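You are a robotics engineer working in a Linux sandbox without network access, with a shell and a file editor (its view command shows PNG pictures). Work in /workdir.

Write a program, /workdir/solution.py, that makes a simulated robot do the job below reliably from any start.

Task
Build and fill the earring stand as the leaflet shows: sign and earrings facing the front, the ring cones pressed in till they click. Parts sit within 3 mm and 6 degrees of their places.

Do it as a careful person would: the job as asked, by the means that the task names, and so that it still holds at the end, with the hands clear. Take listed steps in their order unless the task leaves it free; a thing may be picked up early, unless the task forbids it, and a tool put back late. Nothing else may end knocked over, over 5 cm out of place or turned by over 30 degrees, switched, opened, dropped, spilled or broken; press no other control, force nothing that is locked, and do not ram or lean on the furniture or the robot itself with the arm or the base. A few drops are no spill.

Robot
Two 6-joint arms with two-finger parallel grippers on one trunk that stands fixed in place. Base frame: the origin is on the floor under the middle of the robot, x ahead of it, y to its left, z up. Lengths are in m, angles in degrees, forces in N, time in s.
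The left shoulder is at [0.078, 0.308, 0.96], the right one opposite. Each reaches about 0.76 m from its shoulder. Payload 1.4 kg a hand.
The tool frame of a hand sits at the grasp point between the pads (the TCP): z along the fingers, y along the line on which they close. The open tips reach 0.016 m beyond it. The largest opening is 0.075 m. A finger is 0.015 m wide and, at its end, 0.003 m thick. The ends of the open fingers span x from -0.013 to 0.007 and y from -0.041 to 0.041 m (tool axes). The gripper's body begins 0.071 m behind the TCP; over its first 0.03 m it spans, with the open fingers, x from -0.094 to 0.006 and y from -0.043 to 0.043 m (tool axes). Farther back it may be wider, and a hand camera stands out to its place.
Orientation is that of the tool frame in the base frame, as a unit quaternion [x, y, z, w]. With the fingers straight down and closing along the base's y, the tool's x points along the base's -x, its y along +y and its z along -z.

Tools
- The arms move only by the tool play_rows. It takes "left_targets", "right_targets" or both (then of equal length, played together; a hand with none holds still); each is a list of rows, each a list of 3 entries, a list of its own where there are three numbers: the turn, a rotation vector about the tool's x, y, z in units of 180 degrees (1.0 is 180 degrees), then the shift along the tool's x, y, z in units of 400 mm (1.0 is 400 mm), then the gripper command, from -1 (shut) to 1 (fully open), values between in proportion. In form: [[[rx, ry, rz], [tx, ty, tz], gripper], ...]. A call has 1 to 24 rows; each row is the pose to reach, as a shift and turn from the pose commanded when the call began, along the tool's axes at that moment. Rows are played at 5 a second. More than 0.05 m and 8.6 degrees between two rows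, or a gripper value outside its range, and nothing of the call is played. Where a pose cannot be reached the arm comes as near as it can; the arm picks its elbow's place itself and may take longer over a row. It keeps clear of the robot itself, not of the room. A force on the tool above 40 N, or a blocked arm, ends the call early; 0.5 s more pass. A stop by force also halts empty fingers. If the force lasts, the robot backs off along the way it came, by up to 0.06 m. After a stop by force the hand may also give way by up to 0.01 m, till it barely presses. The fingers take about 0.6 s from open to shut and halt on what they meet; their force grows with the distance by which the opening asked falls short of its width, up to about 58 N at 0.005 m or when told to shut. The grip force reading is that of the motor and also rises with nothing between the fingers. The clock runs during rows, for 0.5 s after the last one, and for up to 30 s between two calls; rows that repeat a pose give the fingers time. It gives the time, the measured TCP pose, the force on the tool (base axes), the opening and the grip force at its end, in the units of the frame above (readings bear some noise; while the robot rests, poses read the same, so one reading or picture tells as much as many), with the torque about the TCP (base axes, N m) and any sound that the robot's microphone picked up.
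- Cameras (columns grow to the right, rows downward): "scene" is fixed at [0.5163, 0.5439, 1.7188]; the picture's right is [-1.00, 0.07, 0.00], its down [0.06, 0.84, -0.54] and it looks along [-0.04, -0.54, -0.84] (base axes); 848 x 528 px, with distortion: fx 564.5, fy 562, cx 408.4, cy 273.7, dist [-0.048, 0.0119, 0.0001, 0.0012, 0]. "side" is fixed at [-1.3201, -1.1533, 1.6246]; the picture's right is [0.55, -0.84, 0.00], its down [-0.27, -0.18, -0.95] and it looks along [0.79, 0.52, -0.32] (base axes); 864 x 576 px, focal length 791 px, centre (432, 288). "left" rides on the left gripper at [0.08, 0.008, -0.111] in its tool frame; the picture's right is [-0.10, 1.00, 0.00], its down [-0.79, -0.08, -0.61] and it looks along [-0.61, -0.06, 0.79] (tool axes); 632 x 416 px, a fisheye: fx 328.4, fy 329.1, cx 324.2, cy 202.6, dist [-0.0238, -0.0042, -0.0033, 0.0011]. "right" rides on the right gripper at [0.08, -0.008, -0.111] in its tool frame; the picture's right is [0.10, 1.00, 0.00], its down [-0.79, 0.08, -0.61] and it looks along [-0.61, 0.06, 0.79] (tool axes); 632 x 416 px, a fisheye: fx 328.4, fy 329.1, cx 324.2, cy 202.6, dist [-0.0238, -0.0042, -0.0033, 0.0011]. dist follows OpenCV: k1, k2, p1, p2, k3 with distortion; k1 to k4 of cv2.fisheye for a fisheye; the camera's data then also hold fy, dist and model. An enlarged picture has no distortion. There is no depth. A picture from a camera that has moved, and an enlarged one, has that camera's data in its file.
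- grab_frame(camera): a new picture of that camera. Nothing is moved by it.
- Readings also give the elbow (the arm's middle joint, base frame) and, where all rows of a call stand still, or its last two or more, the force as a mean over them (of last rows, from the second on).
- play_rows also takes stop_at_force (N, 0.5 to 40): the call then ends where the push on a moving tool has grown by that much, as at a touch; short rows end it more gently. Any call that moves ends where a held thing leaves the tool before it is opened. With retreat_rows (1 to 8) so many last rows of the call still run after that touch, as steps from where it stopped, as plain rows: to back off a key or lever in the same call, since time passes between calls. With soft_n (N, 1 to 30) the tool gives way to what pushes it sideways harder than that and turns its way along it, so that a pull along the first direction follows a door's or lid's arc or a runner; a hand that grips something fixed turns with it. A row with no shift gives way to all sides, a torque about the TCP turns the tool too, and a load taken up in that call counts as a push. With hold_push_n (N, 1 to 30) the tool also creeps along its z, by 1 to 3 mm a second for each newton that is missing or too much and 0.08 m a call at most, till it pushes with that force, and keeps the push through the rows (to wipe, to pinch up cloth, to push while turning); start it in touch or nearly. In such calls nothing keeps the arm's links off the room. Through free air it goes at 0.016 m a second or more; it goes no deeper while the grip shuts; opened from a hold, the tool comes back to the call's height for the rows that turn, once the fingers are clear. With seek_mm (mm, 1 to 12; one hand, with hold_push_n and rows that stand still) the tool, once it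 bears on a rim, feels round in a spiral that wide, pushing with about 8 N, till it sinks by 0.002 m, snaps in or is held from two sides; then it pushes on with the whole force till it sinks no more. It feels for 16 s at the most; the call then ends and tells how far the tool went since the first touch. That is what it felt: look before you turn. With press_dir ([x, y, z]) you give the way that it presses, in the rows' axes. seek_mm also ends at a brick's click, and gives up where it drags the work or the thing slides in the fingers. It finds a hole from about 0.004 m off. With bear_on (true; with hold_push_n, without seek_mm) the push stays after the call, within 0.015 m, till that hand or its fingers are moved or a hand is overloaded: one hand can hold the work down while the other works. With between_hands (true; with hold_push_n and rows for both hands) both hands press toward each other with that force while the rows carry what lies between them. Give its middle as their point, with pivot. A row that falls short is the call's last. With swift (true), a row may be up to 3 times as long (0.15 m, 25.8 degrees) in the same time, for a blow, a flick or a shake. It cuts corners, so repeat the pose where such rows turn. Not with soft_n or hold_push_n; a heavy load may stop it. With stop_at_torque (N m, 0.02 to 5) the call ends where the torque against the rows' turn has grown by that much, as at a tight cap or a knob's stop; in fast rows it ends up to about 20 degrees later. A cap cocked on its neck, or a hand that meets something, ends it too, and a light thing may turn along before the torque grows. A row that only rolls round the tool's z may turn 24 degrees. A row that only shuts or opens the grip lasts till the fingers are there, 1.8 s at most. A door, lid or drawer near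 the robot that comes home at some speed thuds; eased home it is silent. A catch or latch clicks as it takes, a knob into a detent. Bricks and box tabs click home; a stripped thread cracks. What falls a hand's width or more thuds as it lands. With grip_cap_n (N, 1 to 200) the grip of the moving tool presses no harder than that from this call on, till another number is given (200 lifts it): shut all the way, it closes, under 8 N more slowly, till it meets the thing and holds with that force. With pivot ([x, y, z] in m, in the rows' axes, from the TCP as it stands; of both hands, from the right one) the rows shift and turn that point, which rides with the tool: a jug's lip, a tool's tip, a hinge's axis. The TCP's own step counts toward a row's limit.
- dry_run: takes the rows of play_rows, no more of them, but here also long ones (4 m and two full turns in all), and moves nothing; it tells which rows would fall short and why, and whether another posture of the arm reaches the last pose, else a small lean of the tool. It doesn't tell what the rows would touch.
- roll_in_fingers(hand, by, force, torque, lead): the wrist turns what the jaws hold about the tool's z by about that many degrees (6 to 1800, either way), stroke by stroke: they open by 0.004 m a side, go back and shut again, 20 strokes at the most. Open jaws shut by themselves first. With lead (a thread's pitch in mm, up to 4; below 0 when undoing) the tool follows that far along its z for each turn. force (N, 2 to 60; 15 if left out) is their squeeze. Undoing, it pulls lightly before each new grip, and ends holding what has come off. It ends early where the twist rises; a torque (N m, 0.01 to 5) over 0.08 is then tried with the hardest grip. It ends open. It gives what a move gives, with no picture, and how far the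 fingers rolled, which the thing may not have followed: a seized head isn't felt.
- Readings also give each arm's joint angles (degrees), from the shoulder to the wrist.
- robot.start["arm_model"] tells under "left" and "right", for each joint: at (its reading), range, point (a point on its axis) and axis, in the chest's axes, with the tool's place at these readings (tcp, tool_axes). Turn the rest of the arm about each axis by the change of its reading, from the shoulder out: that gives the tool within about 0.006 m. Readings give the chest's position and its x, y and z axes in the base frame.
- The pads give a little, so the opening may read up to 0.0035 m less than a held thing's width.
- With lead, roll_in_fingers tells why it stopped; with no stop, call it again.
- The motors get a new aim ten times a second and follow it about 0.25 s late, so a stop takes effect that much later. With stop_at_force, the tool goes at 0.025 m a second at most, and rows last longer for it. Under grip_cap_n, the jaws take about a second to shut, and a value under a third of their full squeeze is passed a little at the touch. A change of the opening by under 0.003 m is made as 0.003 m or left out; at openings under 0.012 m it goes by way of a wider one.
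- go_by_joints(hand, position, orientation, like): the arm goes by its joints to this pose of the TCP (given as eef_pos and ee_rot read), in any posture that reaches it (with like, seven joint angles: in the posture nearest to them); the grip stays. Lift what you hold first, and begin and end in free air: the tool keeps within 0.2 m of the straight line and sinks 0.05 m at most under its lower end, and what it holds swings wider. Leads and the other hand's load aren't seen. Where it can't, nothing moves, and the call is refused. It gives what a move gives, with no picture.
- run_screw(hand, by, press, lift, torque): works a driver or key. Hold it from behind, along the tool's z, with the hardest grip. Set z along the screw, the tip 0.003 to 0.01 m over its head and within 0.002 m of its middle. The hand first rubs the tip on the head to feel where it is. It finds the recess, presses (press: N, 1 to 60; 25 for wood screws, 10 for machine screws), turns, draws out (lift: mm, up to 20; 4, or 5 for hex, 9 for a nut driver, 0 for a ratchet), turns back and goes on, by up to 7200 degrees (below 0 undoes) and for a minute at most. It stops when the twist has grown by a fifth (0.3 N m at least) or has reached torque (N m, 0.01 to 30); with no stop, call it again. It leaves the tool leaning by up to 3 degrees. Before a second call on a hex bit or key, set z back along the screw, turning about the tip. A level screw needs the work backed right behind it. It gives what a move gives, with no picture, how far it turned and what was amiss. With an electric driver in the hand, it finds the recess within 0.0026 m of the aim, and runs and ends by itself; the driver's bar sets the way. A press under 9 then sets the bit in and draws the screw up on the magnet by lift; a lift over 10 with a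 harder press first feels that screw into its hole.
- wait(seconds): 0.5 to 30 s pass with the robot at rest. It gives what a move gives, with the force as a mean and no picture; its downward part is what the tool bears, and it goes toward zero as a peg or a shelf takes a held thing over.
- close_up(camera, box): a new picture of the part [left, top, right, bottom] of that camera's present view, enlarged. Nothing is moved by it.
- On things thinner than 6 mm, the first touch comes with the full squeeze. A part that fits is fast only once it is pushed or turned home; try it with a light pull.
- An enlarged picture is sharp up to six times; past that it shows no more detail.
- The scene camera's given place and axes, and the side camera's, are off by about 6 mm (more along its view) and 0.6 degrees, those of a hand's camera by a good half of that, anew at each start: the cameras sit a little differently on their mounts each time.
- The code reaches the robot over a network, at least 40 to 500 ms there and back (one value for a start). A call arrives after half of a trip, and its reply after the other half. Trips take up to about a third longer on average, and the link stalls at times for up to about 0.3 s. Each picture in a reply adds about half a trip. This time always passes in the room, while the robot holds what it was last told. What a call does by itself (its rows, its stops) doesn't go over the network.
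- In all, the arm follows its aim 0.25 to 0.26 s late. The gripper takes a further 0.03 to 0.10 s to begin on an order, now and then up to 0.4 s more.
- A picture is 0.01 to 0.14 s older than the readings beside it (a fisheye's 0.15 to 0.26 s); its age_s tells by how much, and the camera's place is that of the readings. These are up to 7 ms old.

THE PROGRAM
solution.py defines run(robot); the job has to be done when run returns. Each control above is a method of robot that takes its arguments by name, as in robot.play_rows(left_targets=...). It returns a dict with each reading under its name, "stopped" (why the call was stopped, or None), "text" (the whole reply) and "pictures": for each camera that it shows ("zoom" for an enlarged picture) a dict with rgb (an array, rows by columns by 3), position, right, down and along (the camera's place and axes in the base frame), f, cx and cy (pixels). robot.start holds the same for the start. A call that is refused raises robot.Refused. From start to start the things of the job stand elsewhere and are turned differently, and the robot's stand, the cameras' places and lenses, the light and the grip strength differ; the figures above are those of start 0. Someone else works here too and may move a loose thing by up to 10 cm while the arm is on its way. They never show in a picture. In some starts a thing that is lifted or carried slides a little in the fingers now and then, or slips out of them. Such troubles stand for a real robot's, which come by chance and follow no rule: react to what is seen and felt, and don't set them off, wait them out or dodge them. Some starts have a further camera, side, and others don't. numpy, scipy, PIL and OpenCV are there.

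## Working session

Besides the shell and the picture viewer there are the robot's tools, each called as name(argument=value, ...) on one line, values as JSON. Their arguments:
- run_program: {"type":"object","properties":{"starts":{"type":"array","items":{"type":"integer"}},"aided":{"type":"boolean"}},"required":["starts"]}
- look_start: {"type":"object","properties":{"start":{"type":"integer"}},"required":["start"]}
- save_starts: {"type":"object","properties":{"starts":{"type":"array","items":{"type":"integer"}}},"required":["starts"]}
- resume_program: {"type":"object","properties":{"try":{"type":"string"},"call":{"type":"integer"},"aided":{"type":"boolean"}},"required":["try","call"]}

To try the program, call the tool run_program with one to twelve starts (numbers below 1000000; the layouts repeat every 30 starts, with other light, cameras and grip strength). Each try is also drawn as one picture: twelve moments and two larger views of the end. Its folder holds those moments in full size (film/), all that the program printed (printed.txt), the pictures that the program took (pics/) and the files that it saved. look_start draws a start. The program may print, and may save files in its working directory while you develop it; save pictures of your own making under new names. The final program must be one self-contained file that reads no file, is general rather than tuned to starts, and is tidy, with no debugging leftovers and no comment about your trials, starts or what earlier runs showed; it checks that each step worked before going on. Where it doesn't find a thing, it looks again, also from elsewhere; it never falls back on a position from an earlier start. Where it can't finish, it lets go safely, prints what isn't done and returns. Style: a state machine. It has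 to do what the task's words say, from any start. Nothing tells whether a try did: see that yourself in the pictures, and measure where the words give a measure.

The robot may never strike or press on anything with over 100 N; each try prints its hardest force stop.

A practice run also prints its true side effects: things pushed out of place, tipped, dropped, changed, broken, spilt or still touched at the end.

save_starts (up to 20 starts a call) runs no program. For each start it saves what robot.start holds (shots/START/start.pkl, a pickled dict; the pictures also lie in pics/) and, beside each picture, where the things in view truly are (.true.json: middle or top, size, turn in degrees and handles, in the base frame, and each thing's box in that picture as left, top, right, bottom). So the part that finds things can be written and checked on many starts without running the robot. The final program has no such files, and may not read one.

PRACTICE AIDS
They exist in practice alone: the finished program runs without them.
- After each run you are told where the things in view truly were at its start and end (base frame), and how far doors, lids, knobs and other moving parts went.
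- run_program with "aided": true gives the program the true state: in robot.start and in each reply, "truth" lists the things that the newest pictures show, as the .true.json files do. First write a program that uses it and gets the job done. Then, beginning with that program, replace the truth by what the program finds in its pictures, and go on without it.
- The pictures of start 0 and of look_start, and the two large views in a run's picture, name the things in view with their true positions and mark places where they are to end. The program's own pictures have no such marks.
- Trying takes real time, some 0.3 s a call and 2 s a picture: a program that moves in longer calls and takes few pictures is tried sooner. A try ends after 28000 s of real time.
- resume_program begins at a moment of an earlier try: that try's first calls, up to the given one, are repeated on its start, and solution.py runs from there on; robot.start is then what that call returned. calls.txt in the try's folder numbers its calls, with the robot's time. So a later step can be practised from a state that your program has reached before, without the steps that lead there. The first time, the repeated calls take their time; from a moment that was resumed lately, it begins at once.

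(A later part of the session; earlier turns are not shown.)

View /workdir/runs/040_start263/film.png

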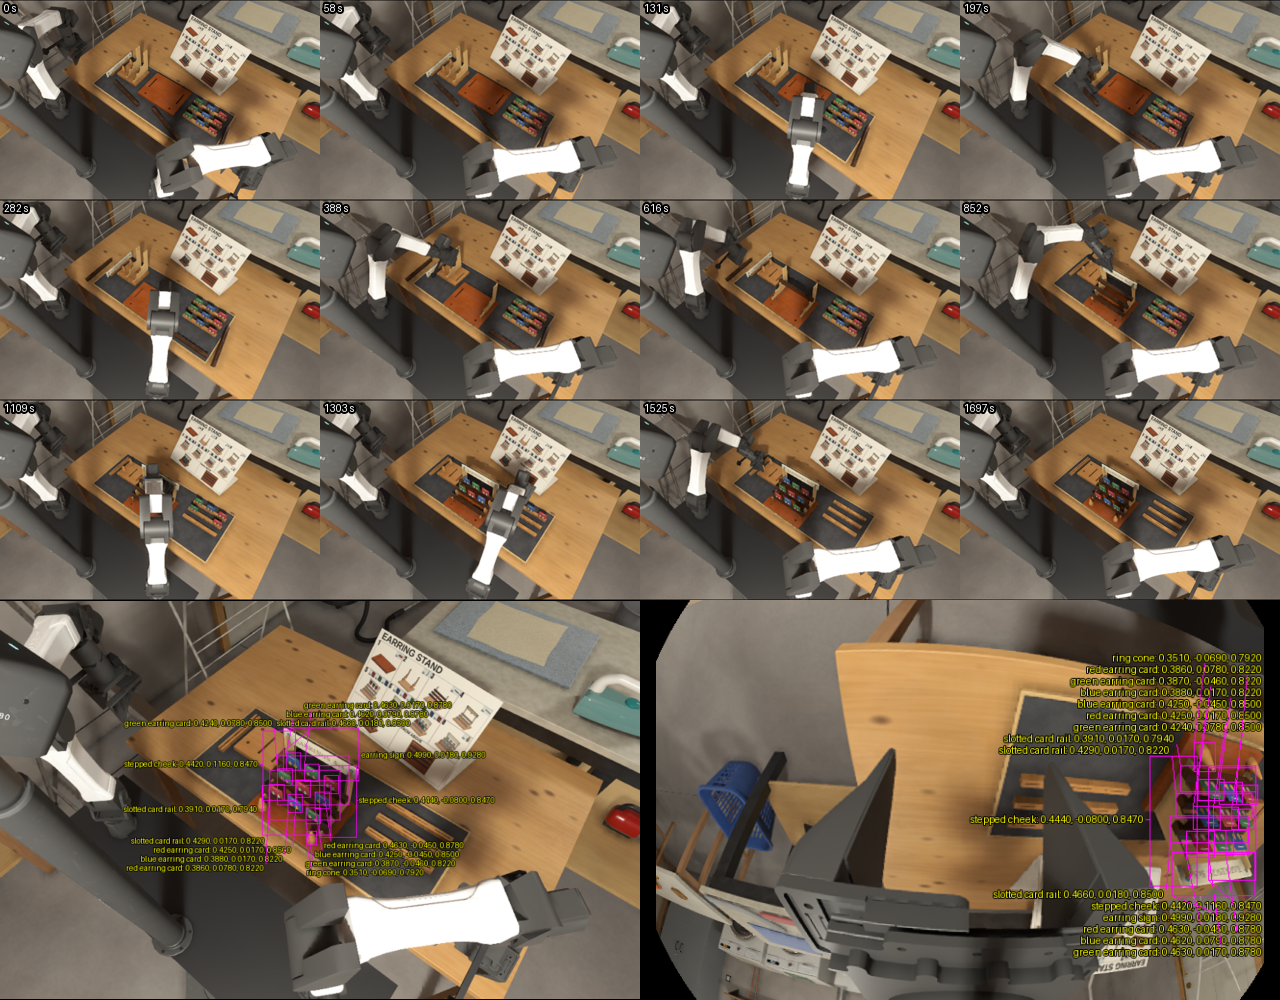

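```bash
cd /workdir; sed -n 330,560p solution.py; grep -n -E "note|trace|truth|dlog|pickle|open\(" solution.py
```

```text
BASE, CHEEK, RAIL, CARD, TRAY = base_shape(), cheek_shape(), rail_shape(), card_shape(), tray_shape()
SIGN = Shape().board(EY, 2.4, [-115, 41.8, 115], notched(115, 3.5, SIGN_NOTCH))
CONE = Turned([(0, 13), (15, 13), (50, 3.1)])
TABLE = Shape().solid((-235, -900, -200), (600, 900, -TRAY_HEIGHT)).solid((170, -400, 0), (400, 400, 250))
TRUNK = Shape().solid((-90, -435, 760), (172, 435, 850)).solid((-45, -45, 850), (45, 45, 1700))
TRUNK.solid((20, 250, 850), (135, 365, 1250)).solid((20, -365, 850), (135, -250, 1250))


# ---------------------------------------------------------------- the hand's shape (mm, tool axes)

FINGER_BACK = np.array([(16, -4.5), (-17, -34), (-39, -61), (-47, -95), (-60, -96)])
FINGER_THICKNESS = np.array([(16, 1.6), (10, 3.1), (-13, 7.1), (-50, 23), (-60, 24)])
FINGER_FRONT = 6.5
PALM = [((-97, -44, -86), (7, 44, -58)), ((-74, -29, -185), (-16, 29, -86)), ((66, -24, -134), (98, 24, -102)),
        ((-16, -14, -150), (80, 14, -120))]
PALM_POINTS = np.concatenate([box_points(*box, pitch) for box, pitch in zip(PALM, (6, 11, 8, 11))]) * MM


def finger_section(z):
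    """Where a finger's back lies, and how thick the finger is, at a place along it."""
    return [np.interp(-z, -table[:, 0], table[:, 1]) for table in (FINGER_BACK, FINGER_THICKNESS)]


@lru_cache(maxsize=None)
def finger_points(opening):
    points = []
    for z in range(16, -57, -4):
        back, thickness = finger_section(z)
        for x in np.linspace(FINGER_FRONT, back, 2 + int((FINGER_FRONT - back) / 4)):
            points += [(x, opening / 2, z), (x, opening / 2 + thickness, z)]
    return np.concatenate([points, np.array(points) * [1, -1, 1]]) * MM


@lru_cache(maxsize=None)
def hand_shape(opening):
    shape = Shape()
    for low, high in PALM:
        shape.solid(low, high)
    for z in range(4, -57, -12):
        back, thickness = finger_section(z)
        for y in (opening / 2, -opening / 2 - thickness):
            shape.solid((back, y, z), (FINGER_FRONT, y + thickness, z + 12))
    return shape


def finger_outlines(opening):
    """The edges of the fingers that the hand's own camera sees against the background."""
    shape = Shape()
    for side in (1, -1):
        for edge in ([(6.5, 1.8, 15), (6.5, 3.1, 10), (6.5, 7.1, -13), (6.5, 20.6, -45)],
                     [(-5.4, 0.2, 15), (-16.1, 0.15, 3), (-34, 1.3, -17), (-45, 2.5, -26)]):
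            shape.chain((np.array(edge) + EY * opening / 2) * [1, side, 1])
    return shape


def hand_screen(tool_in_camera, opening):
    """A test for points (in the camera's frame) that the camera's own gripper hides."""
    fingers = finger_points(round(opening))
    pieces = [box_points((-97, -50, -86), (8, 50, -56), 200) * MM]
    for side in (1, -1):
        finger = fingers[side * fingers[:, 1] >= 0]
        pieces += [finger[finger[:, 2] > -17 * MM], finger[finger[:, 2] < -11 * MM]]
    hulls = [ConvexHull(apply(tool_in_camera, points)).equations for points in pieces]

    def screen(points):
        result = np.zeros(len(points), bool)
        for planes in hulls:
            rate = points @ planes[:, :3].T + 1e-12
            share = (1.3 * MM - planes[:, 3]) / rate
            result |= np.where(rate < 0, share, 0).max(1) < np.where(rate > 0, share, 1).min(1)
        return result

    return screen


# ---------------------------------------------------------------- vision


Sight = namedtuple("Sight", "views camera screen grey", defaults=[None])


def no_screen(points):
    return np.zeros(len(points), bool)


class View:
    """One picture with its lens."""

    def __init__(self, picture):
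        axes = np.array([picture["right"], picture["down"], picture["along"]]).T
        self.frame = pose(picture["position"], Rotation.from_matrix(axes).as_matrix())
        self.focal = np.array([picture["f"], picture.get("fy", picture["f"])])
        self.centre = np.array([picture["cx"], picture["cy"]]) - 0.5
        self.model = picture.get("model")
        self.dist = picture.get("dist")
        self.rgb = np.asarray(picture["rgb"], np.float32)
        self.size = np.array(self.rgb.shape[1::-1])
        self.tone = cv2.GaussianBlur(self.rgb, (0, 0), 0.7) + 20

    def project(self, points):
        """Pixels of points given in the camera's frame."""
        flat = points[..., :2] / np.maximum(points[..., 2:], 1e-3)
        r2 = (flat ** 2).sum(-1, keepdims=True)
        if self.model == "fisheye":
            r = np.sqrt(r2) + 1e-9
            angle = np.arctan(r)
            flat = flat * angle * np.polyval(np.r_[self.dist[::-1], 1], angle ** 2) / r
        elif self.model == "radial":
            k1, k2, p1, p2, k3 = self.dist
            r2 = np.minimum(r2, 1.5)
            x, y = flat[..., :1], flat[..., 1:]
            skew = np.concatenate([2 * p1 * x * y + p2 * (r2 + 2 * x * x), p1 * (r2 + 2 * y * y) + 2 * p2 * x * y], -1)
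            flat = flat * (1 + r2 * (k1 + r2 * (k2 + r2 * k3))) + skew
        return flat * self.focal + self.centre

    def shows(self, points, border=3):
        pixels = self.project(points)
        inside = ((pixels > border) & (pixels < self.size - 1 - border)).all(-1)
        return inside & (points[..., 2] > 0.5 * np.linalg.norm(points, axis=-1))

    def sample(self, image, pixels):
        flat = pixels.reshape(len(pixels), -1, 2).astype(np.float32)
        values = cv2.remap(image, flat, None, cv2.INTER_LINEAR, borderMode=cv2.BORDER_REPLICATE)
        return values.reshape(pixels.shape[:-1] + image.shape[2:])


def spread(shift=(0, 0, 0), turn=(0, 0, 0), about=(0, 0, 0)):
    """How far a pose may be off, in mm and degrees: one column for each free motion."""
    matrix = np.diag(np.r_[np.array(shift) * MM, np.array(turn) * DEG])
    matrix[:3, 3:] = np.cross(about, matrix[3:, 3:].T).T
    return matrix[:, np.abs(matrix).sum(0) > 0]


def carried(motions, frame):
    """The same motions, given in the axes of a frame that rides along."""
    shifts = motions[:3] + np.cross(motions[3:].T, frame[:3, 3]).T
    return np.vstack([frame[:3, :3].T @ shifts, frame[:3, :3].T @ motions[3:]])


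class Body:
    """A shape with a pose in its parent's frame (the robot's without one)."""

    def __init__(self, shape, local, parent=None):
        self.shape, self.local, self.parent = shape, local, parent

    @property
    def frame(self):
        return self.local if self.parent is None else self.parent.frame @ self.local

    def lineage(self):
        return [self] + ([] if self.parent is None else self.parent.lineage())


def nudged(frame, motion):
    return frame @ pose(motion[:3], rot(motion[3:]))


def hidden(points, eye, body):
    """Which points the body hides from the eye."""
    if not body.shape.boxes:
        return np.zeros(len(points), bool)
    to_body = inv(body.frame)
    starts = apply(to_body, points)
    rays = apply(to_body, eye) - starts
    scale = 1 / np.where(np.abs(rays) < 1e-9, 1e-9, rays)

    def cross(low, high):
        a, b = (low - starts) * scale, (high - starts) * scale
        return np.maximum(np.minimum(a, b).max(1), 0) < np.minimum(np.maximum(a, b).min(1), 1)

    result = cross(*body.shape.bounds)
    return np.any([cross(*box) for box in body.shape.boxes], 0) if result.any() else result


def colours_at(sight, points, blockers):
    """The logarithms of the colours that the wide picture shows at those of the points that it can see."""
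    view, eye = sight.views[0], sight.camera.frame
    seen = apply(inv(eye), points)
    clear = view.shows(seen) & ~sight.screen(seen) & ~np.any([hidden(points, eye[:3, 3], body) for body in blockers], 0)
    return np.log(view.sample(view.tone, view.project(seen[clear]))) if clear.any() else np.zeros((0, 3))


def likeness(colours, tint):
    """From 0 to 1: how near colours come to a tint of red to green, blue to green and brightness, shade allowed for."""
    red, blue, light = colours[..., 0] - colours[..., 1], colours[..., 2] - colours[..., 1], colours.mean(-1) - tint[2]
    off = ((red - tint[0]) ** 2 + (blue - tint[1]) ** 2) / 0.13 ** 2 + (light / np.where(light > 0, 0.3, 0.7)) ** 2
    return 1 / (1 + (off / 2.5) ** 3)


class Marks:
    """Points on the model edges that a view shows, each with the picture's edges found beside it."""

    CANDIDATES = 5

    def __init__(self, view, sight, bodies, pitch, blockers=()):
        self.view, self.camera = view, sight.camera
        eye, to_camera = self.camera.frame[:3, 3], inv(self.camera.frame)
        ends, owners, dark = [], [], []
        for index, body in enumerate(bodies):
            edges, sides = body.shape.outline(apply(inv(body.frame), eye))
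            ends.append(apply(body.frame, edges))
            dark.append(sides @ body.frame[:3, :3].T)
            owners.append(np.full(len(edges), index))
        ends, owners, dark = np.concatenate(ends), np.concatenate(owners), np.concatenate(dark)
        rays = ends - eye
        rays /= np.linalg.norm(rays, axis=2, keepdims=True)
        lengths = np.linalg.norm(rays[:, 0] - rays[:, 1], axis=1) * view.focal[0]
        counts = np.where(lengths > 4, np.maximum(1, lengths // pitch), 0).astype(int)
        edge = np.repeat(np.arange(len(ends)), counts)
        share = (np.arange(len(edge)) - np.repeat(np.cumsum(counts) - counts, counts) + 0.5) / counts[edge]
        points = ends[edge, 0] + share[:, None] * (ends[edge, 1] - ends[edge, 0])
        seen = apply(to_camera, points)
        keep = view.shows(seen) & ~sight.screen(seen)
        edge, points = edge[keep], points[keep]
        keep = np.ones(len(edge), bool)
        for index, body in enumerate([*bodies, *blockers]):
            tested = keep & ((owners[edge] != index) | body.shape.hides_itself)
            keep[tested] = ~hidden(points[tested], eye, body)
        self.edge, self.points = edge[keep], points[keep]
        self.owner = owners[self.edge]
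        along = (ends[self.edge, 1] - ends[self.edge, 0]) @ to_camera[:3, :3].T
        seen = apply(to_camera, self.points)
        self.pixels = view.project(seen)
        slope = np.stack([view.project(seen + 1e-5 * axis) - self.pixels for axis in np.eye(3)], -1) / 1e-5
        self.tangent = np.einsum("nij,nj->ni", slope, along)
        self.tangent /= np.linalg.norm(self.tangent, axis=1, keepdims=True) + 1e-12
        self.normal = self.tangent[:, ::-1] * [1, -1]
        self.gain = np.einsum("ni,nij->nj", self.normal, slope) @ to_camera[:3, :3]
        self.polarity = np.sign(np.einsum("ni,ni->n", self.gain, dark[self.edge]))
        crowd = np.bincount(self.edge, minlength=1)[self.edge]
42:    angle = math.atan2(np.linalg.norm(sine), (np.trace(matrix[:3, :3]) - 1) / 2)
```

```bash
cd /workdir; grep -n "^class Finder" solution.py; sed -n "$(grep -n '^class Finder' solution.py | cut -d: -f1),+62p" solution.py | head -90; sed -n "$(grep -n 'def seat_load' solution.py | cut -d: -f1),+32p" solution.py; tail -12 solution.py
```

```text
683:class Finder:
class Finder:
    """Lays a picture's edges flat on level planes, to find a known outline anywhere in a region (mm) of a frame."""

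    def __init__(self, sight, frame, region, known=(), tint=None, cell=2.0):
        self.view, self.screen, self.frame, self.cell = sight.views[0], sight.screen, frame, cell
        self.to_camera = inv(sight.camera.frame) @ frame
        self.grid = np.stack(np.meshgrid(*(np.arange(low, high, cell) for low, high in region), indexing="ij"), -1)
        self.unexplained = np.ones(self.view.rgb.shape[:2], np.float32)
        if tint is not None:
            patches = cv2.erode(likeness(np.log(self.view.tone) - sight.grey, tint).astype(np.float32), np.ones((3, 3)))
            self.unexplained = cv2.dilate(patches, np.ones((9, 9)))
        for pixel in Marks(self.view, sight, known, 2).pixels if known else ():
            cv2.circle(self.unexplained, tuple(np.round(pixel).astype(int).tolist()), 1, 0.0, -1)
        self.fields = {}

    def field(self, height):
        """The edges in one plane, as vectors at twice their angle."""
        if height not in self.fields:
            points = apply(self.to_camera, np.dstack([self.grid, np.full(self.grid.shape[:2], height)]) * MM)
            pixels = self.view.project(points)
            tone = cv2.GaussianBlur(np.log(self.view.sample(self.view.tone, pixels)), (0, 0), 0.6)
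            slope = np.gradient(tone, axis=0) + 1j * np.gradient(tone, axis=1)
            light = slope.mean(2)
            field = light ** 2 + 3 * ((slope - light[..., None]) ** 2).mean(2)
            strength = np.sqrt(np.abs(field))
            ridge = np.maximum(strength - 0.9 * cv2.GaussianBlur(strength, (0, 0), 1.5) - 0.001, 0)
            weight = ridge / (ridge + 0.006) * self.view.shows(points) * self.view.sample(self.unexplained, pixels)
            weight[weight > 0] *= ~self.screen(points[weight > 0])
            field *= weight / (np.abs(field) + 1e-12)
            self.fields[height] = cv2.GaussianBlur(np.dstack([field.real, field.imag]).astype(np.float32), (0, 0), 0.7)
        return self.fields[height]

    def scores(self, edges):
        """For each place in the region, the length (mm) of these level edges that the picture shows there."""
        total = 0
        heights = np.round(edges[:, 0, 2])
        for height in np.unique(heights):
            cells, vectors = [], []
            for start, end in edges[heights == height, :, :2] / self.cell:
                way = complex(*(end - start))
                count = math.ceil(abs(way))
                cells.append(start + (np.arange(count)[:, None] + 0.5) / count * (end - start))
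                vectors += [-way ** 2 / abs(way) / count * self.cell] * count
            cells, vectors = np.round(np.concatenate(cells)).astype(int), np.array(vectors)
            half = np.abs(cells).max(0)
            kernel = np.zeros((*(2 * half + 1), 2), np.float32)
            np.add.at(kernel, tuple((cells + half).T), np.column_stack([vectors.real, vectors.imag]))
            padded = np.pad(self.field(height), [(half[0],) * 2, (half[1],) * 2, (0, 0)])
            total = total + cv2.matchTemplate(padded, kernel, cv2.TM_CCORR)
        return total

    def best(self, edges, yaws, count):
        """The best places for level edges (mm) at any of some turns, as (score, level frame), each well apart."""
        score, choice = np.full(self.grid.shape[:2], -np.inf), np.zeros(self.grid.shape[:2])
        for yaw in yaws:
            trial = self.scores(edges @ turned(yaw).T)
            score, choice = np.maximum(score, trial), np.where(trial > score, yaw, choice)
        found = []
        for _ in range(count):
            cell = np.unravel_index(score.argmax(), score.shape)
            found.append((score[cell], self.frame @ at(*self.grid[cell], 0, turned(choice[cell]))))
            offset = (self.grid - self.grid[cell]) @ turned(choice[cell])[:2, :2]
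            score[(np.abs(offset) < np.abs(edges[..., :2]).max((0, 1)) / 2 + 4).all(2)] = -np.inf
    def seat_load(self, arm, seat, doubts):
        """Inserts the held part; if it does not go in, lifts it and tries again."""
        part, kind = arm.load, arm.load.kind
        rooms = [self.bench.room_to_enter(arm, part, seat(), arm.grip_pose(), arm.width, way) for way in kind.tactics]
        tactics = [way for way, room in zip(kind.tactics, rooms) if room >= min(5, max(rooms))]
        for sweeps in (tactics * 3)[:3]:
            try:
                if self.insert(arm, seat, doubts, sweeps):
                    return
            except Trouble:
                with suppress(Trouble):
                    arm.push(raised(part.frame, kind.depth + 4), arm.grip_pose()[:3, 3], 2 * EZ, 7)
                raise
            arm.push(raised(seat(), kind.depth + 8), arm.grip_pose()[:3, 3], 3 * EZ, 7)
        raise Trouble(f"the {part.name} does not go in")

    def click_in(self, arm, seat):
        """Presses harder and harder till the held part is heard to snap in."""
        for force in (8, 11, 14, 18, 22, 27, 31):
            if "snap" not in arm.heard:
                arm.push(seat, np.zeros(3), -force * EZ, 4, strict=False)
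        arm.push(seat, np.zeros(3), -1 * EZ, 4, strict=False)
        return "snap" in arm.heard


# ---------------------------------------------------------------- the job

CARD_ROWS = {"top": ("red", "green", "blue"), "middle": ("blue", "red", "green"), "bottom": ("green", "blue", "red")}
WORKING_DISTANCE = 0.42
VIEWPOINTS = [[(-210, aside, 230, -9) for aside in (110, 350)], [(-130, aside, 240, 5) for aside in (30, 230, 430)]]


@dataclass(eq=False)
                print(f"give_up: {trouble}")
        empty = [seat.name for seat in self.seats if seat.part is None]
        print("Not done: " + (", ".join(empty) or "the last check") + ".")

    def finish(self):
        for arm in self.arms:
            self.hands.go_home(arm)
        print("The earring stand is built and filled.")


def run(robot):
    Job(robot).run()
```

run_program(starts=[300,301,302,303,304,305,306,307,308,309,310,311])

```text
start 300: the program ran to its end; ended at 1569 s after 911 calls; force stops 0; side effects: none; picture: runs/041_start300/film.png
truly, at the start (base frame, m): stepped cheek middle [0.538, 0.14, 0.843], turned -90.0 degrees; stepped cheek middle [0.538, 0.195, 0.843], turned -90.0 degrees; slotted card rail middle [0.37, 0.215, 0.763], turned -90.0 degrees; slotted card rail middle [0.375, -0.05, 0.763], turned -90.0 degrees; slotted card rail middle [0.385, -0.315, 0.763], turned -90.0 degrees; earring sign middle [0.525, 0.305, 0.777], turned 0.0 degrees; red earring card middle [0.472, -0.389, 0.783], turned -90.0 degrees; blue earring card middle [0.472, -0.317, 0.783], turned -90.0 degrees; green earring card middle [0.472, -0.245, 0.783], turned -90.0 degrees; green earring card middle [0.527, -0.245, 0.783], turned -90.0 degrees; red earring card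 middle [0.527, -0.389, 0.783], turned -90.0 degrees; blue earring card middle [0.527, -0.317, 0.783], turned -90.0 degrees; blue earring card middle [0.582, -0.317, 0.783], turned -90.0 degrees; green earring card middle [0.582, -0.245, 0.783], turned -90.0 degrees; red earring card middle [0.582, -0.389, 0.783], turned -90.0 degrees; ring cone middle [0.505, 0.25, 0.787], turned -90.0 degrees
truly, at the end (base frame, m): stepped cheek middle [0.443, -0.116, 0.847], turned -90.0 degrees; stepped cheek middle [0.442, 0.08, 0.847], turned -90.0 degrees; slotted card rail middle [0.39, -0.019, 0.794], turned -90.0 degrees; slotted card rail middle [0.466, -0.018, 0.85], turned 90.0 degrees; slotted card rail middle [0.428, -0.018, 0.822], turned -90.0 degrees; earring sign middle [0.499, -0.018, 0.928], turned -90.0 degrees; red earring card middle [0.462, -0.081, 0.878], turned -90.0 degrees; blue earring card middle [0.462, 0.043, 0.878], turned -90.0 degrees; green earring card middle [0.462, -0.019, 0.878], turned -90.0 degrees; green earring card middle [0.424, 0.043, 0.85], turned -90.0 degrees; red earring card middle [0.425, -0.019, 0.85], turned -90.0 degrees; blue earring card middle [0.425, -0.081, 0.85], turned -90.0 degrees; blue earring card middle [0.386, -0.019, 0.822], turned -90.0 degrees; green earring card middle [0.386, -0.081, 0.822], turned -90.0 degrees; red earring card middle [0.386, 0.043, 0.822], turned -90.0 degrees; ring cone middle [0.349, -0.103, 0.792], turned -90.0 degrees
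fetch: the rail is not where it was
The earring stand is built and filled.

start 301: the program ran to its end; ended at 1681 s after 861 calls; force stops 0; side effects: none; picture: runs/041_start301/film.png
truly, at the start (base frame, m): stepped cheek middle [0.538, 0.19, 0.843], turned -90.0 degrees; stepped cheek middle [0.538, 0.245, 0.843], turned -90.0 degrees; slotted card rail middle [0.328, 0.007, 0.763], turned -90.0 degrees; slotted card rail middle [0.375, 0.0, 0.763], turned -90.0 degrees; slotted card rail middle [0.385, -0.265, 0.763], turned -90.0 degrees; earring sign middle [0.525, 0.355, 0.777], turned 0.0 degrees; red earring card middle [0.472, -0.339, 0.783], turned -90.0 degrees; blue earring card middle [0.472, -0.267, 0.783], turned -90.0 degrees; green earring card middle [0.472, -0.195, 0.783], turned -90.0 degrees; green earring card middle [0.527, -0.195, 0.783], turned -90.0 degrees; red earring card middle [0.527, -0.339, 0.783], turned -90.0 degrees; blue earring card middle [0.527, -0.267, 0.783], turned -90.0 degrees; blue earring card middle [0.582, -0.267, 0.783], turned -90.0 degrees; green earring card middle [0.582, -0.195, 0.783], turned -90.0 degrees; red earring card middle [0.582, -0.339, 0.783], turned -90.0 degrees; ring cone middle [0.505, 0.3, 0.787], turned -90.0 degrees
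truly, at the end (base frame, m): stepped cheek middle [0.442, -0.082, 0.847], turned -90.0 degrees; stepped cheek middle [0.442, 0.114, 0.847], turned -90.0 degrees; slotted card rail middle [0.427, 0.016, 0.822], turned -90.0 degrees; slotted card rail middle [0.465, 0.016, 0.85], turned -90.0 degrees; slotted card rail middle [0.389, 0.016, 0.794], turned -90.0 degrees; earring sign middle [0.498, 0.016, 0.928], turned -90.0 degrees; red earring card middle [0.461, -0.046, 0.878], turned -90.0 degrees; blue earring card middle [0.462, 0.079, 0.878], turned -90.0 degrees; green earring card middle [0.462, 0.016, 0.878], turned -90.0 degrees; green earring card middle [0.424, 0.078, 0.85], turned -90.0 degrees; red earring card middle [0.424, 0.016, 0.85], turned -90.0 degrees; blue earring card middle [0.423, -0.046, 0.85], turned -90.0 degrees; blue earring card middle [0.386, 0.016, 0.822], turned -90.0 degrees; green earring card middle [0.388, -0.046, 0.822], turned -90.0 degrees; red earring card middle [0.386, 0.078, 0.822], turned -90.0 degrees; ring cone middle [0.348, -0.069, 0.792], turned -89.0 degrees
The earring stand is built and filled.

start 302: the program ran to its end; ended at 1398 s after 824 calls; force stops 0; side effects: none; picture: runs/041_start302/film.png
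truly, at the start (base frame, m): stepped cheek middle [0.538, 0.29, 0.843], turned -90.0 degrees; stepped cheek middle [0.538, 0.345, 0.843], turned -90.0 degrees; slotted card rail middle [0.37, 0.365, 0.763], turned -90.0 degrees; slotted card rail middle [0.348, 0.118, 0.763], turned 105.0 degrees; slotted card rail middle [0.381, -0.235, 0.763], turned -102.0 degrees; earring sign middle [0.525, 0.455, 0.777], turned 0.0 degrees; red earring card middle [0.472, -0.239, 0.783], turned -90.0 degrees; blue earring card middle [0.472, -0.167, 0.783], turned -90.0 degrees; green earring card middle [0.472, -0.095, 0.783], turned -90.0 degrees; green earring card middle [0.527, -0.095, 0.783], turned -90.0 degrees; red earring card middle [0.527, -0.239, 0.783], turned -90.0 degrees; blue earring card middle [0.527, -0.167, 0.783], turned -90.0 degrees; blue earring card middle [0.582, -0.167, 0.783], turned -90.0 degrees; green earring card middle [0.582, -0.095, 0.783], turned -90.0 degrees; red earring card middle [0.582, -0.239, 0.783], turned -90.0 degrees; ring cone middle [0.505, 0.4, 0.787], turned -90.0 degrees
truly, at the end (base frame, m): stepped cheek middle [0.454, -0.011, 0.847], turned -90.0 degrees; stepped cheek middle [0.454, 0.185, 0.847], turned -90.0 degrees; slotted card rail middle [0.439, 0.087, 0.822], turned -90.0 degrees; slotted card rail middle [0.477, 0.087, 0.85], turned 90.0 degrees; slotted card rail middle [0.401, 0.086, 0.794], turned -90.0 degrees; earring sign middle [0.51, 0.087, 0.928], turned -90.0 degrees; red earring card middle [0.473, 0.025, 0.878], turned -90.0 degrees; blue earring card middle [0.473, 0.15, 0.878], turned -90.0 degrees; green earring card middle [0.473, 0.088, 0.878], turned -90.0 degrees; green earring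 card middle [0.436, 0.149, 0.85], turned -90.0 degrees; red earring card middle [0.435, 0.086, 0.85], turned -90.0 degrees; blue earring card middle [0.435, 0.025, 0.85], turned -90.0 degrees; blue earring card middle [0.397, 0.086, 0.822], turned -90.0 degrees; green earring card middle [0.397, 0.024, 0.822], turned -90.0 degrees; red earring card middle [0.398, 0.148, 0.822], turned -90.0 degrees; ring cone middle [0.36, 0.001, 0.792], turned -90.0 degrees
The earring stand is built and filled.

start 303: the program ran to its end; ended at 1481 s after 865 calls; force stops 0; side effects: none; picture: runs/041_start303/film.png
truly, at the start (base frame, m): stepped cheek middle [0.538, 0.24, 0.843], turned -90.0 degrees; stepped cheek middle [0.538, 0.295, 0.843], turned -90.0 degrees; slotted card rail middle [0.37, 0.315, 0.763], turned -90.0 degrees; slotted card rail middle [0.375, 0.05, 0.763], turned -90.0 degrees; slotted card rail middle [0.407, -0.276, 0.763], turned 107.0 degrees; earring sign middle [0.525, 0.405, 0.777], turned 0.0 degrees; red earring card middle [0.472, -0.289, 0.783], turned -90.0 degrees; blue earring card middle [0.472, -0.217, 0.783], turned -90.0 degrees; green earring card middle [0.472, -0.145, 0.783], turned -90.0 degrees; green earring card middle [0.527, -0.145, 0.783], turned -90.0 degrees; red earring card middle [0.527, -0.289, 0.783], turned -90.0 degrees; blue earring card middle [0.527, -0.217, 0.783], turned -90.0 degrees; blue earring card middle [0.582, -0.217, 0.783], turned -90.0 degrees; green earring card middle [0.582, -0.145, 0.783], turned -90.0 degrees; red earring card middle [0.582, -0.289, 0.783], turned -90.0 degrees; ring cone middle [0.505, 0.35, 0.787], turned -90.0 degrees
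truly, at the end (base frame, m): stepped cheek middle [0.442, -0.059, 0.847], turned -90.0 degrees; stepped cheek middle [0.442, 0.137, 0.847], turned -90.0 degrees; slotted card rail middle [0.427, 0.039, 0.822], turned -90.0 degrees; slotted card rail middle [0.465, 0.039, 0.85], turned -90.0 degrees; slotted card rail middle [0.389, 0.039, 0.794], turned 90.0 degrees; earring sign middle [0.498, 0.039, 0.928], turned -90.0 degrees; red earring card middle [0.461, -0.023, 0.878], turned -90.0 degrees; blue earring card middle [0.462, 0.102, 0.878], turned -90.0 degrees; green earring card middle [0.461, 0.039, 0.878], turned -90.0 degrees; green earring card middle [0.424, 0.101, 0.85], turned -90.0 degrees; red earring card middle [0.423, 0.039, 0.85], turned -90.0 degrees; blue earring card middle [0.424, -0.023, 0.85], turned -90.0 degrees; blue earring card middle [0.386, 0.038, 0.822], turned -90.0 degrees; green earring card middle [0.388, -0.024, 0.822], turned -90.0 degrees; red earring card middle [0.386, 0.1, 0.822], turned -90.0 degrees; ring cone middle [0.348, -0.046, 0.792], turned -89.0 degrees
The earring stand is built and filled.

start 304: the program ran to its end; ended at 1599 s after 941 calls; force stops 0; side effects: none; picture: runs/041_start304/film.png
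truly, at the start (base frame, m): stepped cheek middle [0.438, 0.14, 0.843], turned -90.0 degrees; stepped cheek middle [0.438, 0.195, 0.843], turned -90.0 degrees; slotted card rail middle [0.225, 0.243, 0.763], turned 74.0 degrees; slotted card rail middle [0.275, -0.05, 0.763], turned -90.0 degrees; slotted card rail middle [0.279, -0.337, 0.763], turned 85.0 degrees; earring sign middle [0.425, 0.305, 0.777], turned 0.0 degrees; red earring card middle [0.372, -0.389, 0.783], turned -90.0 degrees; blue earring card middle [0.372, -0.317, 0.783], turned -90.0 degrees; green earring card middle [0.372, -0.245, 0.783], turned -90.0 degrees; green earring card middle [0.427, -0.245, 0.783], turned -90.0 degrees; red earring card middle [0.427, -0.389, 0.783], turned -90.0 degrees; blue earring card middle [0.427, -0.317, 0.783], turned -90.0 degrees; blue earring card middle [0.482, -0.317, 0.783], turned -90.0 degrees; green earring card middle [0.482, -0.245, 0.783], turned -90.0 degrees; red earring card middle [0.482, -0.389, 0.783], turned -90.0 degrees; ring cone middle [0.405, 0.25, 0.787], turned -90.0 degrees
truly, at the end (base frame, m): stepped cheek middle [0.448, -0.147, 0.847], turned -90.0 degrees; stepped cheek middle [0.45, 0.049, 0.847], turned -90.0 degrees; slotted card rail middle [0.396, -0.049, 0.794], turned 90.0 degrees; slotted card rail middle [0.472, -0.05, 0.85], turned -90.0 degrees; slotted card rail middle [0.434, -0.049, 0.822], turned -90.0 degrees; earring sign middle [0.505, -0.049, 0.928], turned -90.0 degrees; red earring card middle [0.468, -0.112, 0.878], turned -90.0 degrees; blue earring card middle [0.469, 0.012, 0.878], turned -90.0 degrees; green earring card middle [0.468, -0.05, 0.878], turned -90.0 degrees; green earring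 card middle [0.431, 0.012, 0.85], turned -90.0 degrees; red earring card middle [0.431, -0.05, 0.85], turned -90.0 degrees; blue earring card middle [0.43, -0.112, 0.85], turned -90.0 degrees; blue earring card middle [0.393, -0.05, 0.822], turned -90.0 degrees; green earring card middle [0.392, -0.111, 0.822], turned -90.0 degrees; red earring card middle [0.393, 0.012, 0.822], turned -90.0 degrees; ring cone middle [0.355, -0.133, 0.792], turned -91.0 degrees
The earring stand is built and filled.

start 305: the program ran to its end; ended at 1593 s after 881 calls; force stops 0; side effects: none; picture: runs/041_start305/film.png
truly, at the start (base frame, m): stepped cheek middle [0.538, 0.09, 0.843], turned -90.0 degrees; stepped cheek middle [0.538, 0.145, 0.843], turned -90.0 degrees; slotted card rail middle [0.37, 0.165, 0.763], turned -90.0 degrees; slotted card rail middle [0.375, -0.1, 0.763], turned -90.0 degrees; slotted card rail middle [0.385, -0.365, 0.763], turned -90.0 degrees; earring sign middle [0.525, 0.255, 0.777], turned 0.0 degrees; red earring card middle [0.472, -0.439, 0.783], turned -90.0 degrees; blue earring card middle [0.472, -0.367, 0.783], turned -90.0 degrees; green earring card middle [0.472, -0.295, 0.783], turned -90.0 degrees; green earring card middle [0.527, -0.295, 0.783], turned -90.0 degrees; red earring card middle [0.527, -0.439, 0.783], turned -90.0 degrees; blue earring card middle [0.527, -0.367, 0.783], turned -90.0 degrees; blue earring card middle [0.582, -0.367, 0.783], turned -90.0 degrees; green earring card middle [0.582, -0.295, 0.783], turned -90.0 degrees; red earring card middle [0.582, -0.439, 0.783], turned -90.0 degrees; ring cone middle [0.505, 0.2, 0.787], turned -90.0 degrees
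truly, at the end (base frame, m): stepped cheek middle [0.445, -0.165, 0.847], turned -90.0 degrees; stepped cheek middle [0.447, 0.031, 0.847], turned -90.0 degrees; slotted card rail middle [0.393, -0.067, 0.794], turned -91.0 degrees; slotted card rail middle [0.469, -0.067, 0.85], turned -91.0 degrees; slotted card rail middle [0.431, -0.067, 0.822], turned -91.0 degrees; earring sign middle [0.502, -0.067, 0.928], turned -91.0 degrees; red earring card middle [0.464, -0.129, 0.878], turned -91.0 degrees; blue earring card middle [0.466, -0.006, 0.878], turned -91.0 degrees; green earring card middle [0.465, -0.068, 0.878], turned -91.0 degrees; green earring card middle [0.428, -0.005, 0.85], turned -91.0 degrees; red earring card middle [0.428, -0.067, 0.85], turned -91.0 degrees; blue earring card middle [0.427, -0.129, 0.85], turned -91.0 degrees; blue earring card middle [0.39, -0.067, 0.822], turned -91.0 degrees; green earring card middle [0.389, -0.129, 0.822], turned -91.0 degrees; red earring card middle [0.39, -0.005, 0.822], turned -91.0 degrees; ring cone middle [0.352, -0.151, 0.792], turned -91.0 degrees
fetch: the left arm fell short: stopped in row 5 (left hand): the held thing left the tool; the commanded pose is now the measured one
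The earring stand is built and filled.

start 306: the program ran to its end; ended at 1613 s after 885 calls; force stops 0; side effects: none; picture: runs/041_start306/film.png
truly, at the start (base frame, m): stepped cheek middle [0.538, 0.29, 0.843], turned -90.0 degrees; stepped cheek middle [0.538, 0.345, 0.843], turned -90.0 degrees; slotted card rail middle [0.328, 0.362, 0.763], turned 84.0 degrees; slotted card rail middle [0.375, 0.1, 0.763], turned -90.0 degrees; slotted card rail middle [0.398, -0.217, 0.763], turned 69.0 degrees; earring sign middle [0.525, 0.455, 0.777], turned 0.0 degrees; red earring card middle [0.472, -0.239, 0.783], turned -90.0 degrees; blue earring card middle [0.472, -0.167, 0.783], turned -90.0 degrees; green earring card middle [0.472, -0.095, 0.783], turned -90.0 degrees; green earring card middle [0.527, -0.095, 0.783], turned -90.0 degrees; red earring card middle [0.527, -0.239, 0.783], turned -90.0 degrees; blue earring card middle [0.527, -0.167, 0.783], turned -90.0 degrees; blue earring card middle [0.582, -0.167, 0.783], turned -90.0 degrees; green earring card middle [0.582, -0.095, 0.783], turned -90.0 degrees; red earring card middle [0.582, -0.239, 0.783], turned -90.0 degrees; ring cone middle [0.505, 0.4, 0.787], turned -90.0 degrees
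truly, at the end (base frame, m): stepped cheek middle [0.444, -0.01, 0.847], turned -90.0 degrees; stepped cheek middle [0.444, 0.186, 0.847], turned -90.0 degrees; slotted card rail middle [0.391, 0.088, 0.794], turned -90.0 degrees; slotted card rail middle [0.467, 0.089, 0.85], turned 90.0 degrees; slotted card rail middle [0.429, 0.088, 0.822], turned 90.0 degrees; earring sign middle [0.5, 0.088, 0.928], turned -90.0 degrees; red earring card middle [0.463, 0.027, 0.878], turned -90.0 degrees; blue earring card middle [0.464, 0.151, 0.878], turned -90.0 degrees; green earring card middle [0.463, 0.089, 0.878], turned -90.0 degrees; green earring card middle [0.426, 0.151, 0.85], turned -90.0 degrees; red earring card middle [0.425, 0.088, 0.85], turned -90.0 degrees; blue earring card middle [0.425, 0.026, 0.85], turned -90.0 degrees; blue earring card middle [0.387, 0.088, 0.822], turned -90.0 degrees; green earring card middle [0.387, 0.025, 0.822], turned -90.0 degrees; red earring card middle [0.388, 0.149, 0.822], turned -90.0 degrees; ring cone middle [0.35, 0.003, 0.792], turned -90.0 degrees
park: the left arm fell short: stopped in row 19 (left hand): the held thing left the tool; the commanded pose is now the measured one
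fetch: the rail is not where it was
The earring stand is built and filled.

start 307: the program ran to its end; ended at 1786 s after 921 calls; force stops 0; side effects: none; picture: runs/041_start307/film.png
truly, at the start (base frame, m): stepped cheek middle [0.538, 0.09, 0.843], turned -90.0 degrees; stepped cheek middle [0.538, 0.145, 0.843], turned -90.0 degrees; slotted card rail middle [0.542, 0.294, 0.763], turned 1.0 degrees; slotted card rail middle [0.375, -0.1, 0.763], turned -90.0 degrees; slotted card rail middle [0.414, -0.424, 0.763], turned 78.0 degrees; earring sign middle [0.525, 0.255, 0.777], turned 0.0 degrees; red earring card middle [0.472, -0.439, 0.783], turned -90.0 degrees; blue earring card middle [0.472, -0.367, 0.783], turned -90.0 degrees; green earring card middle [0.472, -0.295, 0.783], turned -90.0 degrees; green earring card middle [0.527, -0.295, 0.783], turned -90.0 degrees; red earring card middle [0.527, -0.439, 0.783], turned -90.0 degrees; blue earring card middle [0.527, -0.367, 0.783], turned -90.0 degrees; blue earring card middle [0.582, -0.367, 0.783], turned -90.0 degrees; green earring card middle [0.582, -0.295, 0.783], turned -90.0 degrees; red earring card middle [0.582, -0.439, 0.783], turned -90.0 degrees; ring cone middle [0.505, 0.2, 0.787], turned -90.0 degrees
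truly, at the end (base frame, m): stepped cheek middle [0.451, -0.166, 0.847], turned -90.0 degrees; stepped cheek middle [0.45, 0.03, 0.847], turned -90.0 degrees; slotted card rail middle [0.398, -0.069, 0.794], turned -90.0 degrees; slotted card rail middle [0.474, -0.068, 0.85], turned -90.0 degrees; slotted card rail middle [0.436, -0.068, 0.822], turned -90.0 degrees; earring sign middle [0.506, -0.067, 0.928], turned -90.0 degrees; red earring card middle [0.47, -0.131, 0.878], turned -90.0 degrees; blue earring card middle [0.47, -0.007, 0.878], turned -90.0 degrees; green earring card middle [0.47, -0.069, 0.878], turned -90.0 degrees; green earring card middle [0.432, -0.007, 0.85], turned -90.0 degrees; red earring card middle [0.432, -0.069, 0.85], turned -90.0 degrees; blue earring card middle [0.432, -0.131, 0.85], turned -90.0 degrees; blue earring card middle [0.397, -0.069, 0.822], turned -90.0 degrees; green earring card middle [0.395, -0.131, 0.822], turned -90.0 degrees; red earring card middle [0.394, -0.007, 0.822], turned -90.0 degrees; ring cone middle [0.357, -0.153, 0.792], turned -90.0 degrees
park: the right arm fell short: stopped in row 6 (right hand): the held thing left the tool; the commanded pose is now the measured one
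fetch: the card has slid in the fingers
The earring stand is built and filled.

start 308: the program ran to its end; ended at 1678 s after 908 calls; force stops 0; side effects: none; picture: runs/041_start308/film.png
truly, at the start (base frame, m): stepped cheek middle [0.538, 0.19, 0.843], turned -90.0 degrees; stepped cheek middle [0.538, 0.245, 0.843], turned -90.0 degrees; slotted card rail middle [0.37, 0.265, 0.763], turned -90.0 degrees; slotted card rail middle [0.375, 0.0, 0.763], turned -90.0 degrees; slotted card rail middle [0.397, -0.282, 0.763], turned -79.0 degrees; earring sign middle [0.525, 0.355, 0.777], turned 0.0 degrees; red earring card middle [0.472, -0.339, 0.783], turned -90.0 degrees; blue earring card middle [0.472, -0.267, 0.783], turned -90.0 degrees; green earring card middle [0.472, -0.195, 0.783], turned -90.0 degrees; green earring card middle [0.527, -0.195, 0.783], turned -90.0 degrees; red earring card middle [0.527, -0.339, 0.783], turned -90.0 degrees; blue earring card middle [0.527, -0.267, 0.783], turned -90.0 degrees; blue earring card middle [0.582, -0.267, 0.783], turned -90.0 degrees; green earring card middle [0.582, -0.195, 0.783], turned -90.0 degrees; red earring card middle [0.582, -0.339, 0.783], turned -90.0 degrees; ring cone middle [0.505, 0.3, 0.787], turned -90.0 degrees
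truly, at the end (base frame, m): stepped cheek middle [0.44, -0.067, 0.847], turned -89.0 degrees; stepped cheek middle [0.439, 0.129, 0.847], turned -89.0 degrees; slotted card rail middle [0.387, 0.03, 0.794], turned -90.0 degrees; slotted card rail middle [0.463, 0.031, 0.85], turned -90.0 degrees; slotted card rail middle [0.425, 0.03, 0.822], turned -90.0 degrees; earring sign middle [0.495, 0.031, 0.928], turned -90.0 degrees; red earring card middle [0.459, -0.031, 0.878], turned -90.0 degrees; blue earring card middle [0.459, 0.093, 0.878], turned -90.0 degrees; green earring card middle [0.459, 0.03, 0.878], turned -90.0 degrees; green earring card middle [0.421, 0.092, 0.85], turned -90.0 degrees; red earring card middle [0.421, 0.03, 0.85], turned -90.0 degrees; blue earring card middle [0.421, -0.032, 0.85], turned -90.0 degrees; blue earring card middle [0.383, 0.029, 0.822], turned -90.0 degrees; green earring card middle [0.383, -0.033, 0.822], turned -90.0 degrees; red earring card middle [0.383, 0.091, 0.822], turned -90.0 degrees; ring cone middle [0.346, -0.055, 0.792], turned -89.0 degrees
park: the left arm fell short: stopped in row 4 (left hand): the held thing left the tool; the commanded pose is now the measured one
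The earring stand is built and filled.

start 309: the program ran to its end; ended at 1547 s after 778 calls; force stops 0; side effects: none; picture: runs/041_start309/film.png
truly, at the start (base frame, m): stepped cheek middle [0.438, 0.14, 0.843], turned -90.0 degrees; stepped cheek middle [0.438, 0.195, 0.843], turned -90.0 degrees; slotted card rail middle [0.245, 0.25, 0.763], turned 105.0 degrees; slotted card rail middle [0.275, -0.05, 0.763], turned -90.0 degrees; slotted card rail middle [0.4, -0.482, 0.751], turned 8.0 degrees; earring sign middle [0.425, 0.305, 0.777], turned 0.0 degrees; red earring card middle [0.372, -0.389, 0.783], turned -90.0 degrees; blue earring card middle [0.372, -0.317, 0.783], turned -90.0 degrees; green earring card middle [0.372, -0.245, 0.783], turned -90.0 degrees; green earring card middle [0.427, -0.245, 0.783], turned -90.0 degrees; red earring card middle [0.427, -0.389, 0.783], turned -90.0 degrees; blue earring card middle [0.427, -0.317, 0.783], turned -90.0 degrees; blue earring card middle [0.482, -0.317, 0.783], turned -90.0 degrees; green earring card middle [0.482, -0.245, 0.783], turned -90.0 degrees; red earring card middle [0.482, -0.389, 0.783], turned -90.0 degrees; ring cone middle [0.405, 0.25, 0.787], turned -90.0 degrees
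truly, at the end (base frame, m): stepped cheek middle [0.449, -0.148, 0.847], turned -90.0 degrees; stepped cheek middle [0.449, 0.048, 0.847], turned -90.0 degrees; slotted card rail middle [0.434, -0.05, 0.822], turned 90.0 degrees; slotted card rail middle [0.472, -0.05, 0.85], turned -90.0 degrees; slotted card rail middle [0.396, -0.05, 0.794], turned 90.0 degrees; earring sign middle [0.505, -0.049, 0.928], turned -90.0 degrees; red earring card middle [0.469, -0.112, 0.878], turned -90.0 degrees; blue earring card middle [0.469, 0.012, 0.878], turned -90.0 degrees; green earring card middle [0.469, -0.05, 0.878], turned -90.0 degrees; green earring card middle [0.431, 0.012, 0.85], turned -90.0 degrees; red earring card middle [0.431, -0.05, 0.85], turned -90.0 degrees; blue earring card middle [0.431, -0.112, 0.85], turned -90.0 degrees; blue earring card middle [0.393, -0.05, 0.822], turned -90.0 degrees; green earring card middle [0.393, -0.112, 0.822], turned -90.0 degrees; red earring card middle [0.393, 0.011, 0.822], turned -90.0 degrees; ring cone middle [0.356, -0.135, 0.792], turned -90.0 degrees
The earring stand is built and filled.

start 310: the program ran to its end; ended at 1896 s after 1063 calls; force stops 0; side effects: none; picture: runs/041_start310/film.png
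truly, at the start (base frame, m): stepped cheek middle [0.538, 0.29, 0.843], turned -90.0 degrees; stepped cheek middle [0.538, 0.345, 0.843], turned -90.0 degrees; slotted card rail middle [0.294, 0.352, 0.748], turned -90.0 degrees; slotted card rail middle [0.352, 0.066, 0.763], turned -90.0 degrees; slotted card rail middle [0.385, -0.165, 0.763], turned -90.0 degrees; earring sign middle [0.525, 0.455, 0.777], turned 0.0 degrees; red earring card middle [0.472, -0.239, 0.783], turned -90.0 degrees; blue earring card middle [0.472, -0.167, 0.783], turned -90.0 degrees; green earring card middle [0.472, -0.095, 0.783], turned -90.0 degrees; green earring card middle [0.527, -0.095, 0.783], turned -90.0 degrees; red earring card middle [0.527, -0.239, 0.783], turned -90.0 degrees; blue earring card middle [0.527, -0.167, 0.783], turned -90.0 degrees; blue earring card middle [0.582, -0.167, 0.783], turned -90.0 degrees; green earring card middle [0.582, -0.095, 0.783], turned -90.0 degrees; red earring card middle [0.582, -0.239, 0.783], turned -90.0 degrees; ring cone middle [0.505, 0.4, 0.787], turned -90.0 degrees
truly, at the end (base frame, m): stepped cheek middle [0.44, -0.01, 0.847], turned -90.0 degrees; stepped cheek middle [0.439, 0.187, 0.847], turned -90.0 degrees; slotted card rail middle [0.387, 0.088, 0.794], turned 90.0 degrees; slotted card rail middle [0.463, 0.089, 0.85], turned -90.0 degrees; slotted card rail middle [0.425, 0.089, 0.822], turned -90.0 degrees; earring sign middle [0.496, 0.089, 0.928], turned -90.0 degrees; red earring card middle [0.459, 0.026, 0.878], turned -90.0 degrees; blue earring card middle [0.459, 0.15, 0.878], turned -90.0 degrees; green earring card middle [0.459, 0.089, 0.878], turned -90.0 degrees; green earring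 card middle [0.421, 0.151, 0.85], turned -90.0 degrees; red earring card middle [0.421, 0.089, 0.85], turned -90.0 degrees; blue earring card middle [0.421, 0.026, 0.85], turned -90.0 degrees; blue earring card middle [0.383, 0.088, 0.822], turned -90.0 degrees; green earring card middle [0.383, 0.025, 0.822], turned -90.0 degrees; red earring card middle [0.383, 0.15, 0.822], turned -90.0 degrees; ring cone middle [0.346, 0.003, 0.792], turned -89.0 degrees
fit_in: the rail does not go in
The earring stand is built and filled.

start 311: the program ran to its end; ended at 1953 s after 956 calls; force stops 0; side effects: none; picture: runs/041_start311/film.png
truly, at the start (base frame, m): stepped cheek middle [0.538, 0.19, 0.843], turned -90.0 degrees; stepped cheek middle [0.538, 0.245, 0.843], turned -90.0 degrees; slotted card rail middle [0.34, 0.315, 0.763], turned -114.0 degrees; slotted card rail middle [0.375, 0.0, 0.763], turned -90.0 degrees; slotted card rail middle [0.385, -0.265, 0.763], turned -90.0 degrees; earring sign middle [0.525, 0.355, 0.777], turned 0.0 degrees; red earring card middle [0.472, -0.339, 0.783], turned -90.0 degrees; blue earring card middle [0.472, -0.267, 0.783], turned -90.0 degrees; green earring card middle [0.472, -0.195, 0.783], turned -90.0 degrees; green earring card middle [0.527, -0.195, 0.783], turned -90.0 degrees; red earring card middle [0.527, -0.339, 0.783], turned -90.0 degrees; blue earring card middle [0.527, -0.267, 0.783], turned -90.0 degrees; blue earring card middle [0.582, -0.267, 0.783], turned -90.0 degrees; green earring card middle [0.582, -0.195, 0.783], turned -90.0 degrees; red earring card middle [0.582, -0.339, 0.783], turned -90.0 degrees; ring cone middle [0.505, 0.3, 0.787], turned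 -90.0 degrees
truly, at the end (base frame, m): stepped cheek middle [0.447, -0.091, 0.847], turned -89.0 degrees; stepped cheek middle [0.442, 0.105, 0.847], turned -89.0 degrees; slotted card rail middle [0.392, 0.005, 0.794], turned 91.0 degrees; slotted card rail middle [0.468, 0.007, 0.85], turned -89.0 degrees; slotted card rail middle [0.429, 0.006, 0.822], turned -89.0 degrees; earring sign middle [0.5, 0.008, 0.928], turned -89.0 degrees; red earring card middle [0.465, -0.055, 0.878], turned -89.0 degrees; blue earring card middle [0.462, 0.069, 0.878], turned -89.0 degrees; green earring card middle [0.464, 0.007, 0.878], turned -89.0 degrees; green earring card middle [0.424, 0.067, 0.85], turned -89.0 degrees; red earring card middle [0.426, 0.006, 0.85], turned -89.0 degrees; blue earring card middle [0.427, -0.056, 0.85], turned -89.0 degrees; blue earring card middle [0.388, 0.005, 0.822], turned -89.0 degrees; green earring card middle [0.389, -0.058, 0.822], turned -89.0 degrees; red earring card middle [0.386, 0.067, 0.822], turned -89.0 degrees; ring cone middle [0.353, -0.08, 0.792], turned -89.0 degrees
fit_in: the right ring cone does not click
The earring stand is built and filled.
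```

```bash
cd /workdir; ls runs/041_start311 runs/041_start311/film; head -5 runs/041_start311/calls.txt; for d in runs/041_*; do echo $d $(grep -c -i -E "snap|click" $d/calls.txt) $(grep -c -i thud $d/calls.txt); done
```

```text
runs/041_start311:
calls.txt
film
film.png
pics
printed.txt
solution.py

runs/041_start311/film:
00_0s.png
01_69s.png
02_110s.png
03_192s.png
04_312s.png
05_485s.png
06_672s.png
07_930s.png
08_1152s.png
09_1422s.png
10_1668s.png
11_1953s.png
1 0.3 s grab_frame
2 5.0 s play_rows
3 9.0 s play_rows
4 9.4 s grab_frame
5 9.9 s grab_frame
runs/041_start300 0 0
runs/041_start301 0 0
runs/041_start302 0 0
runs/041_start303 0 0
runs/041_start304 0 0
runs/041_start305 0 0
runs/041_start306 0 0
runs/041_start307 0 0
runs/041_start308 0 0
runs/041_start309 0 0
runs/041_start310 0 0
runs/041_start311 0 0
```

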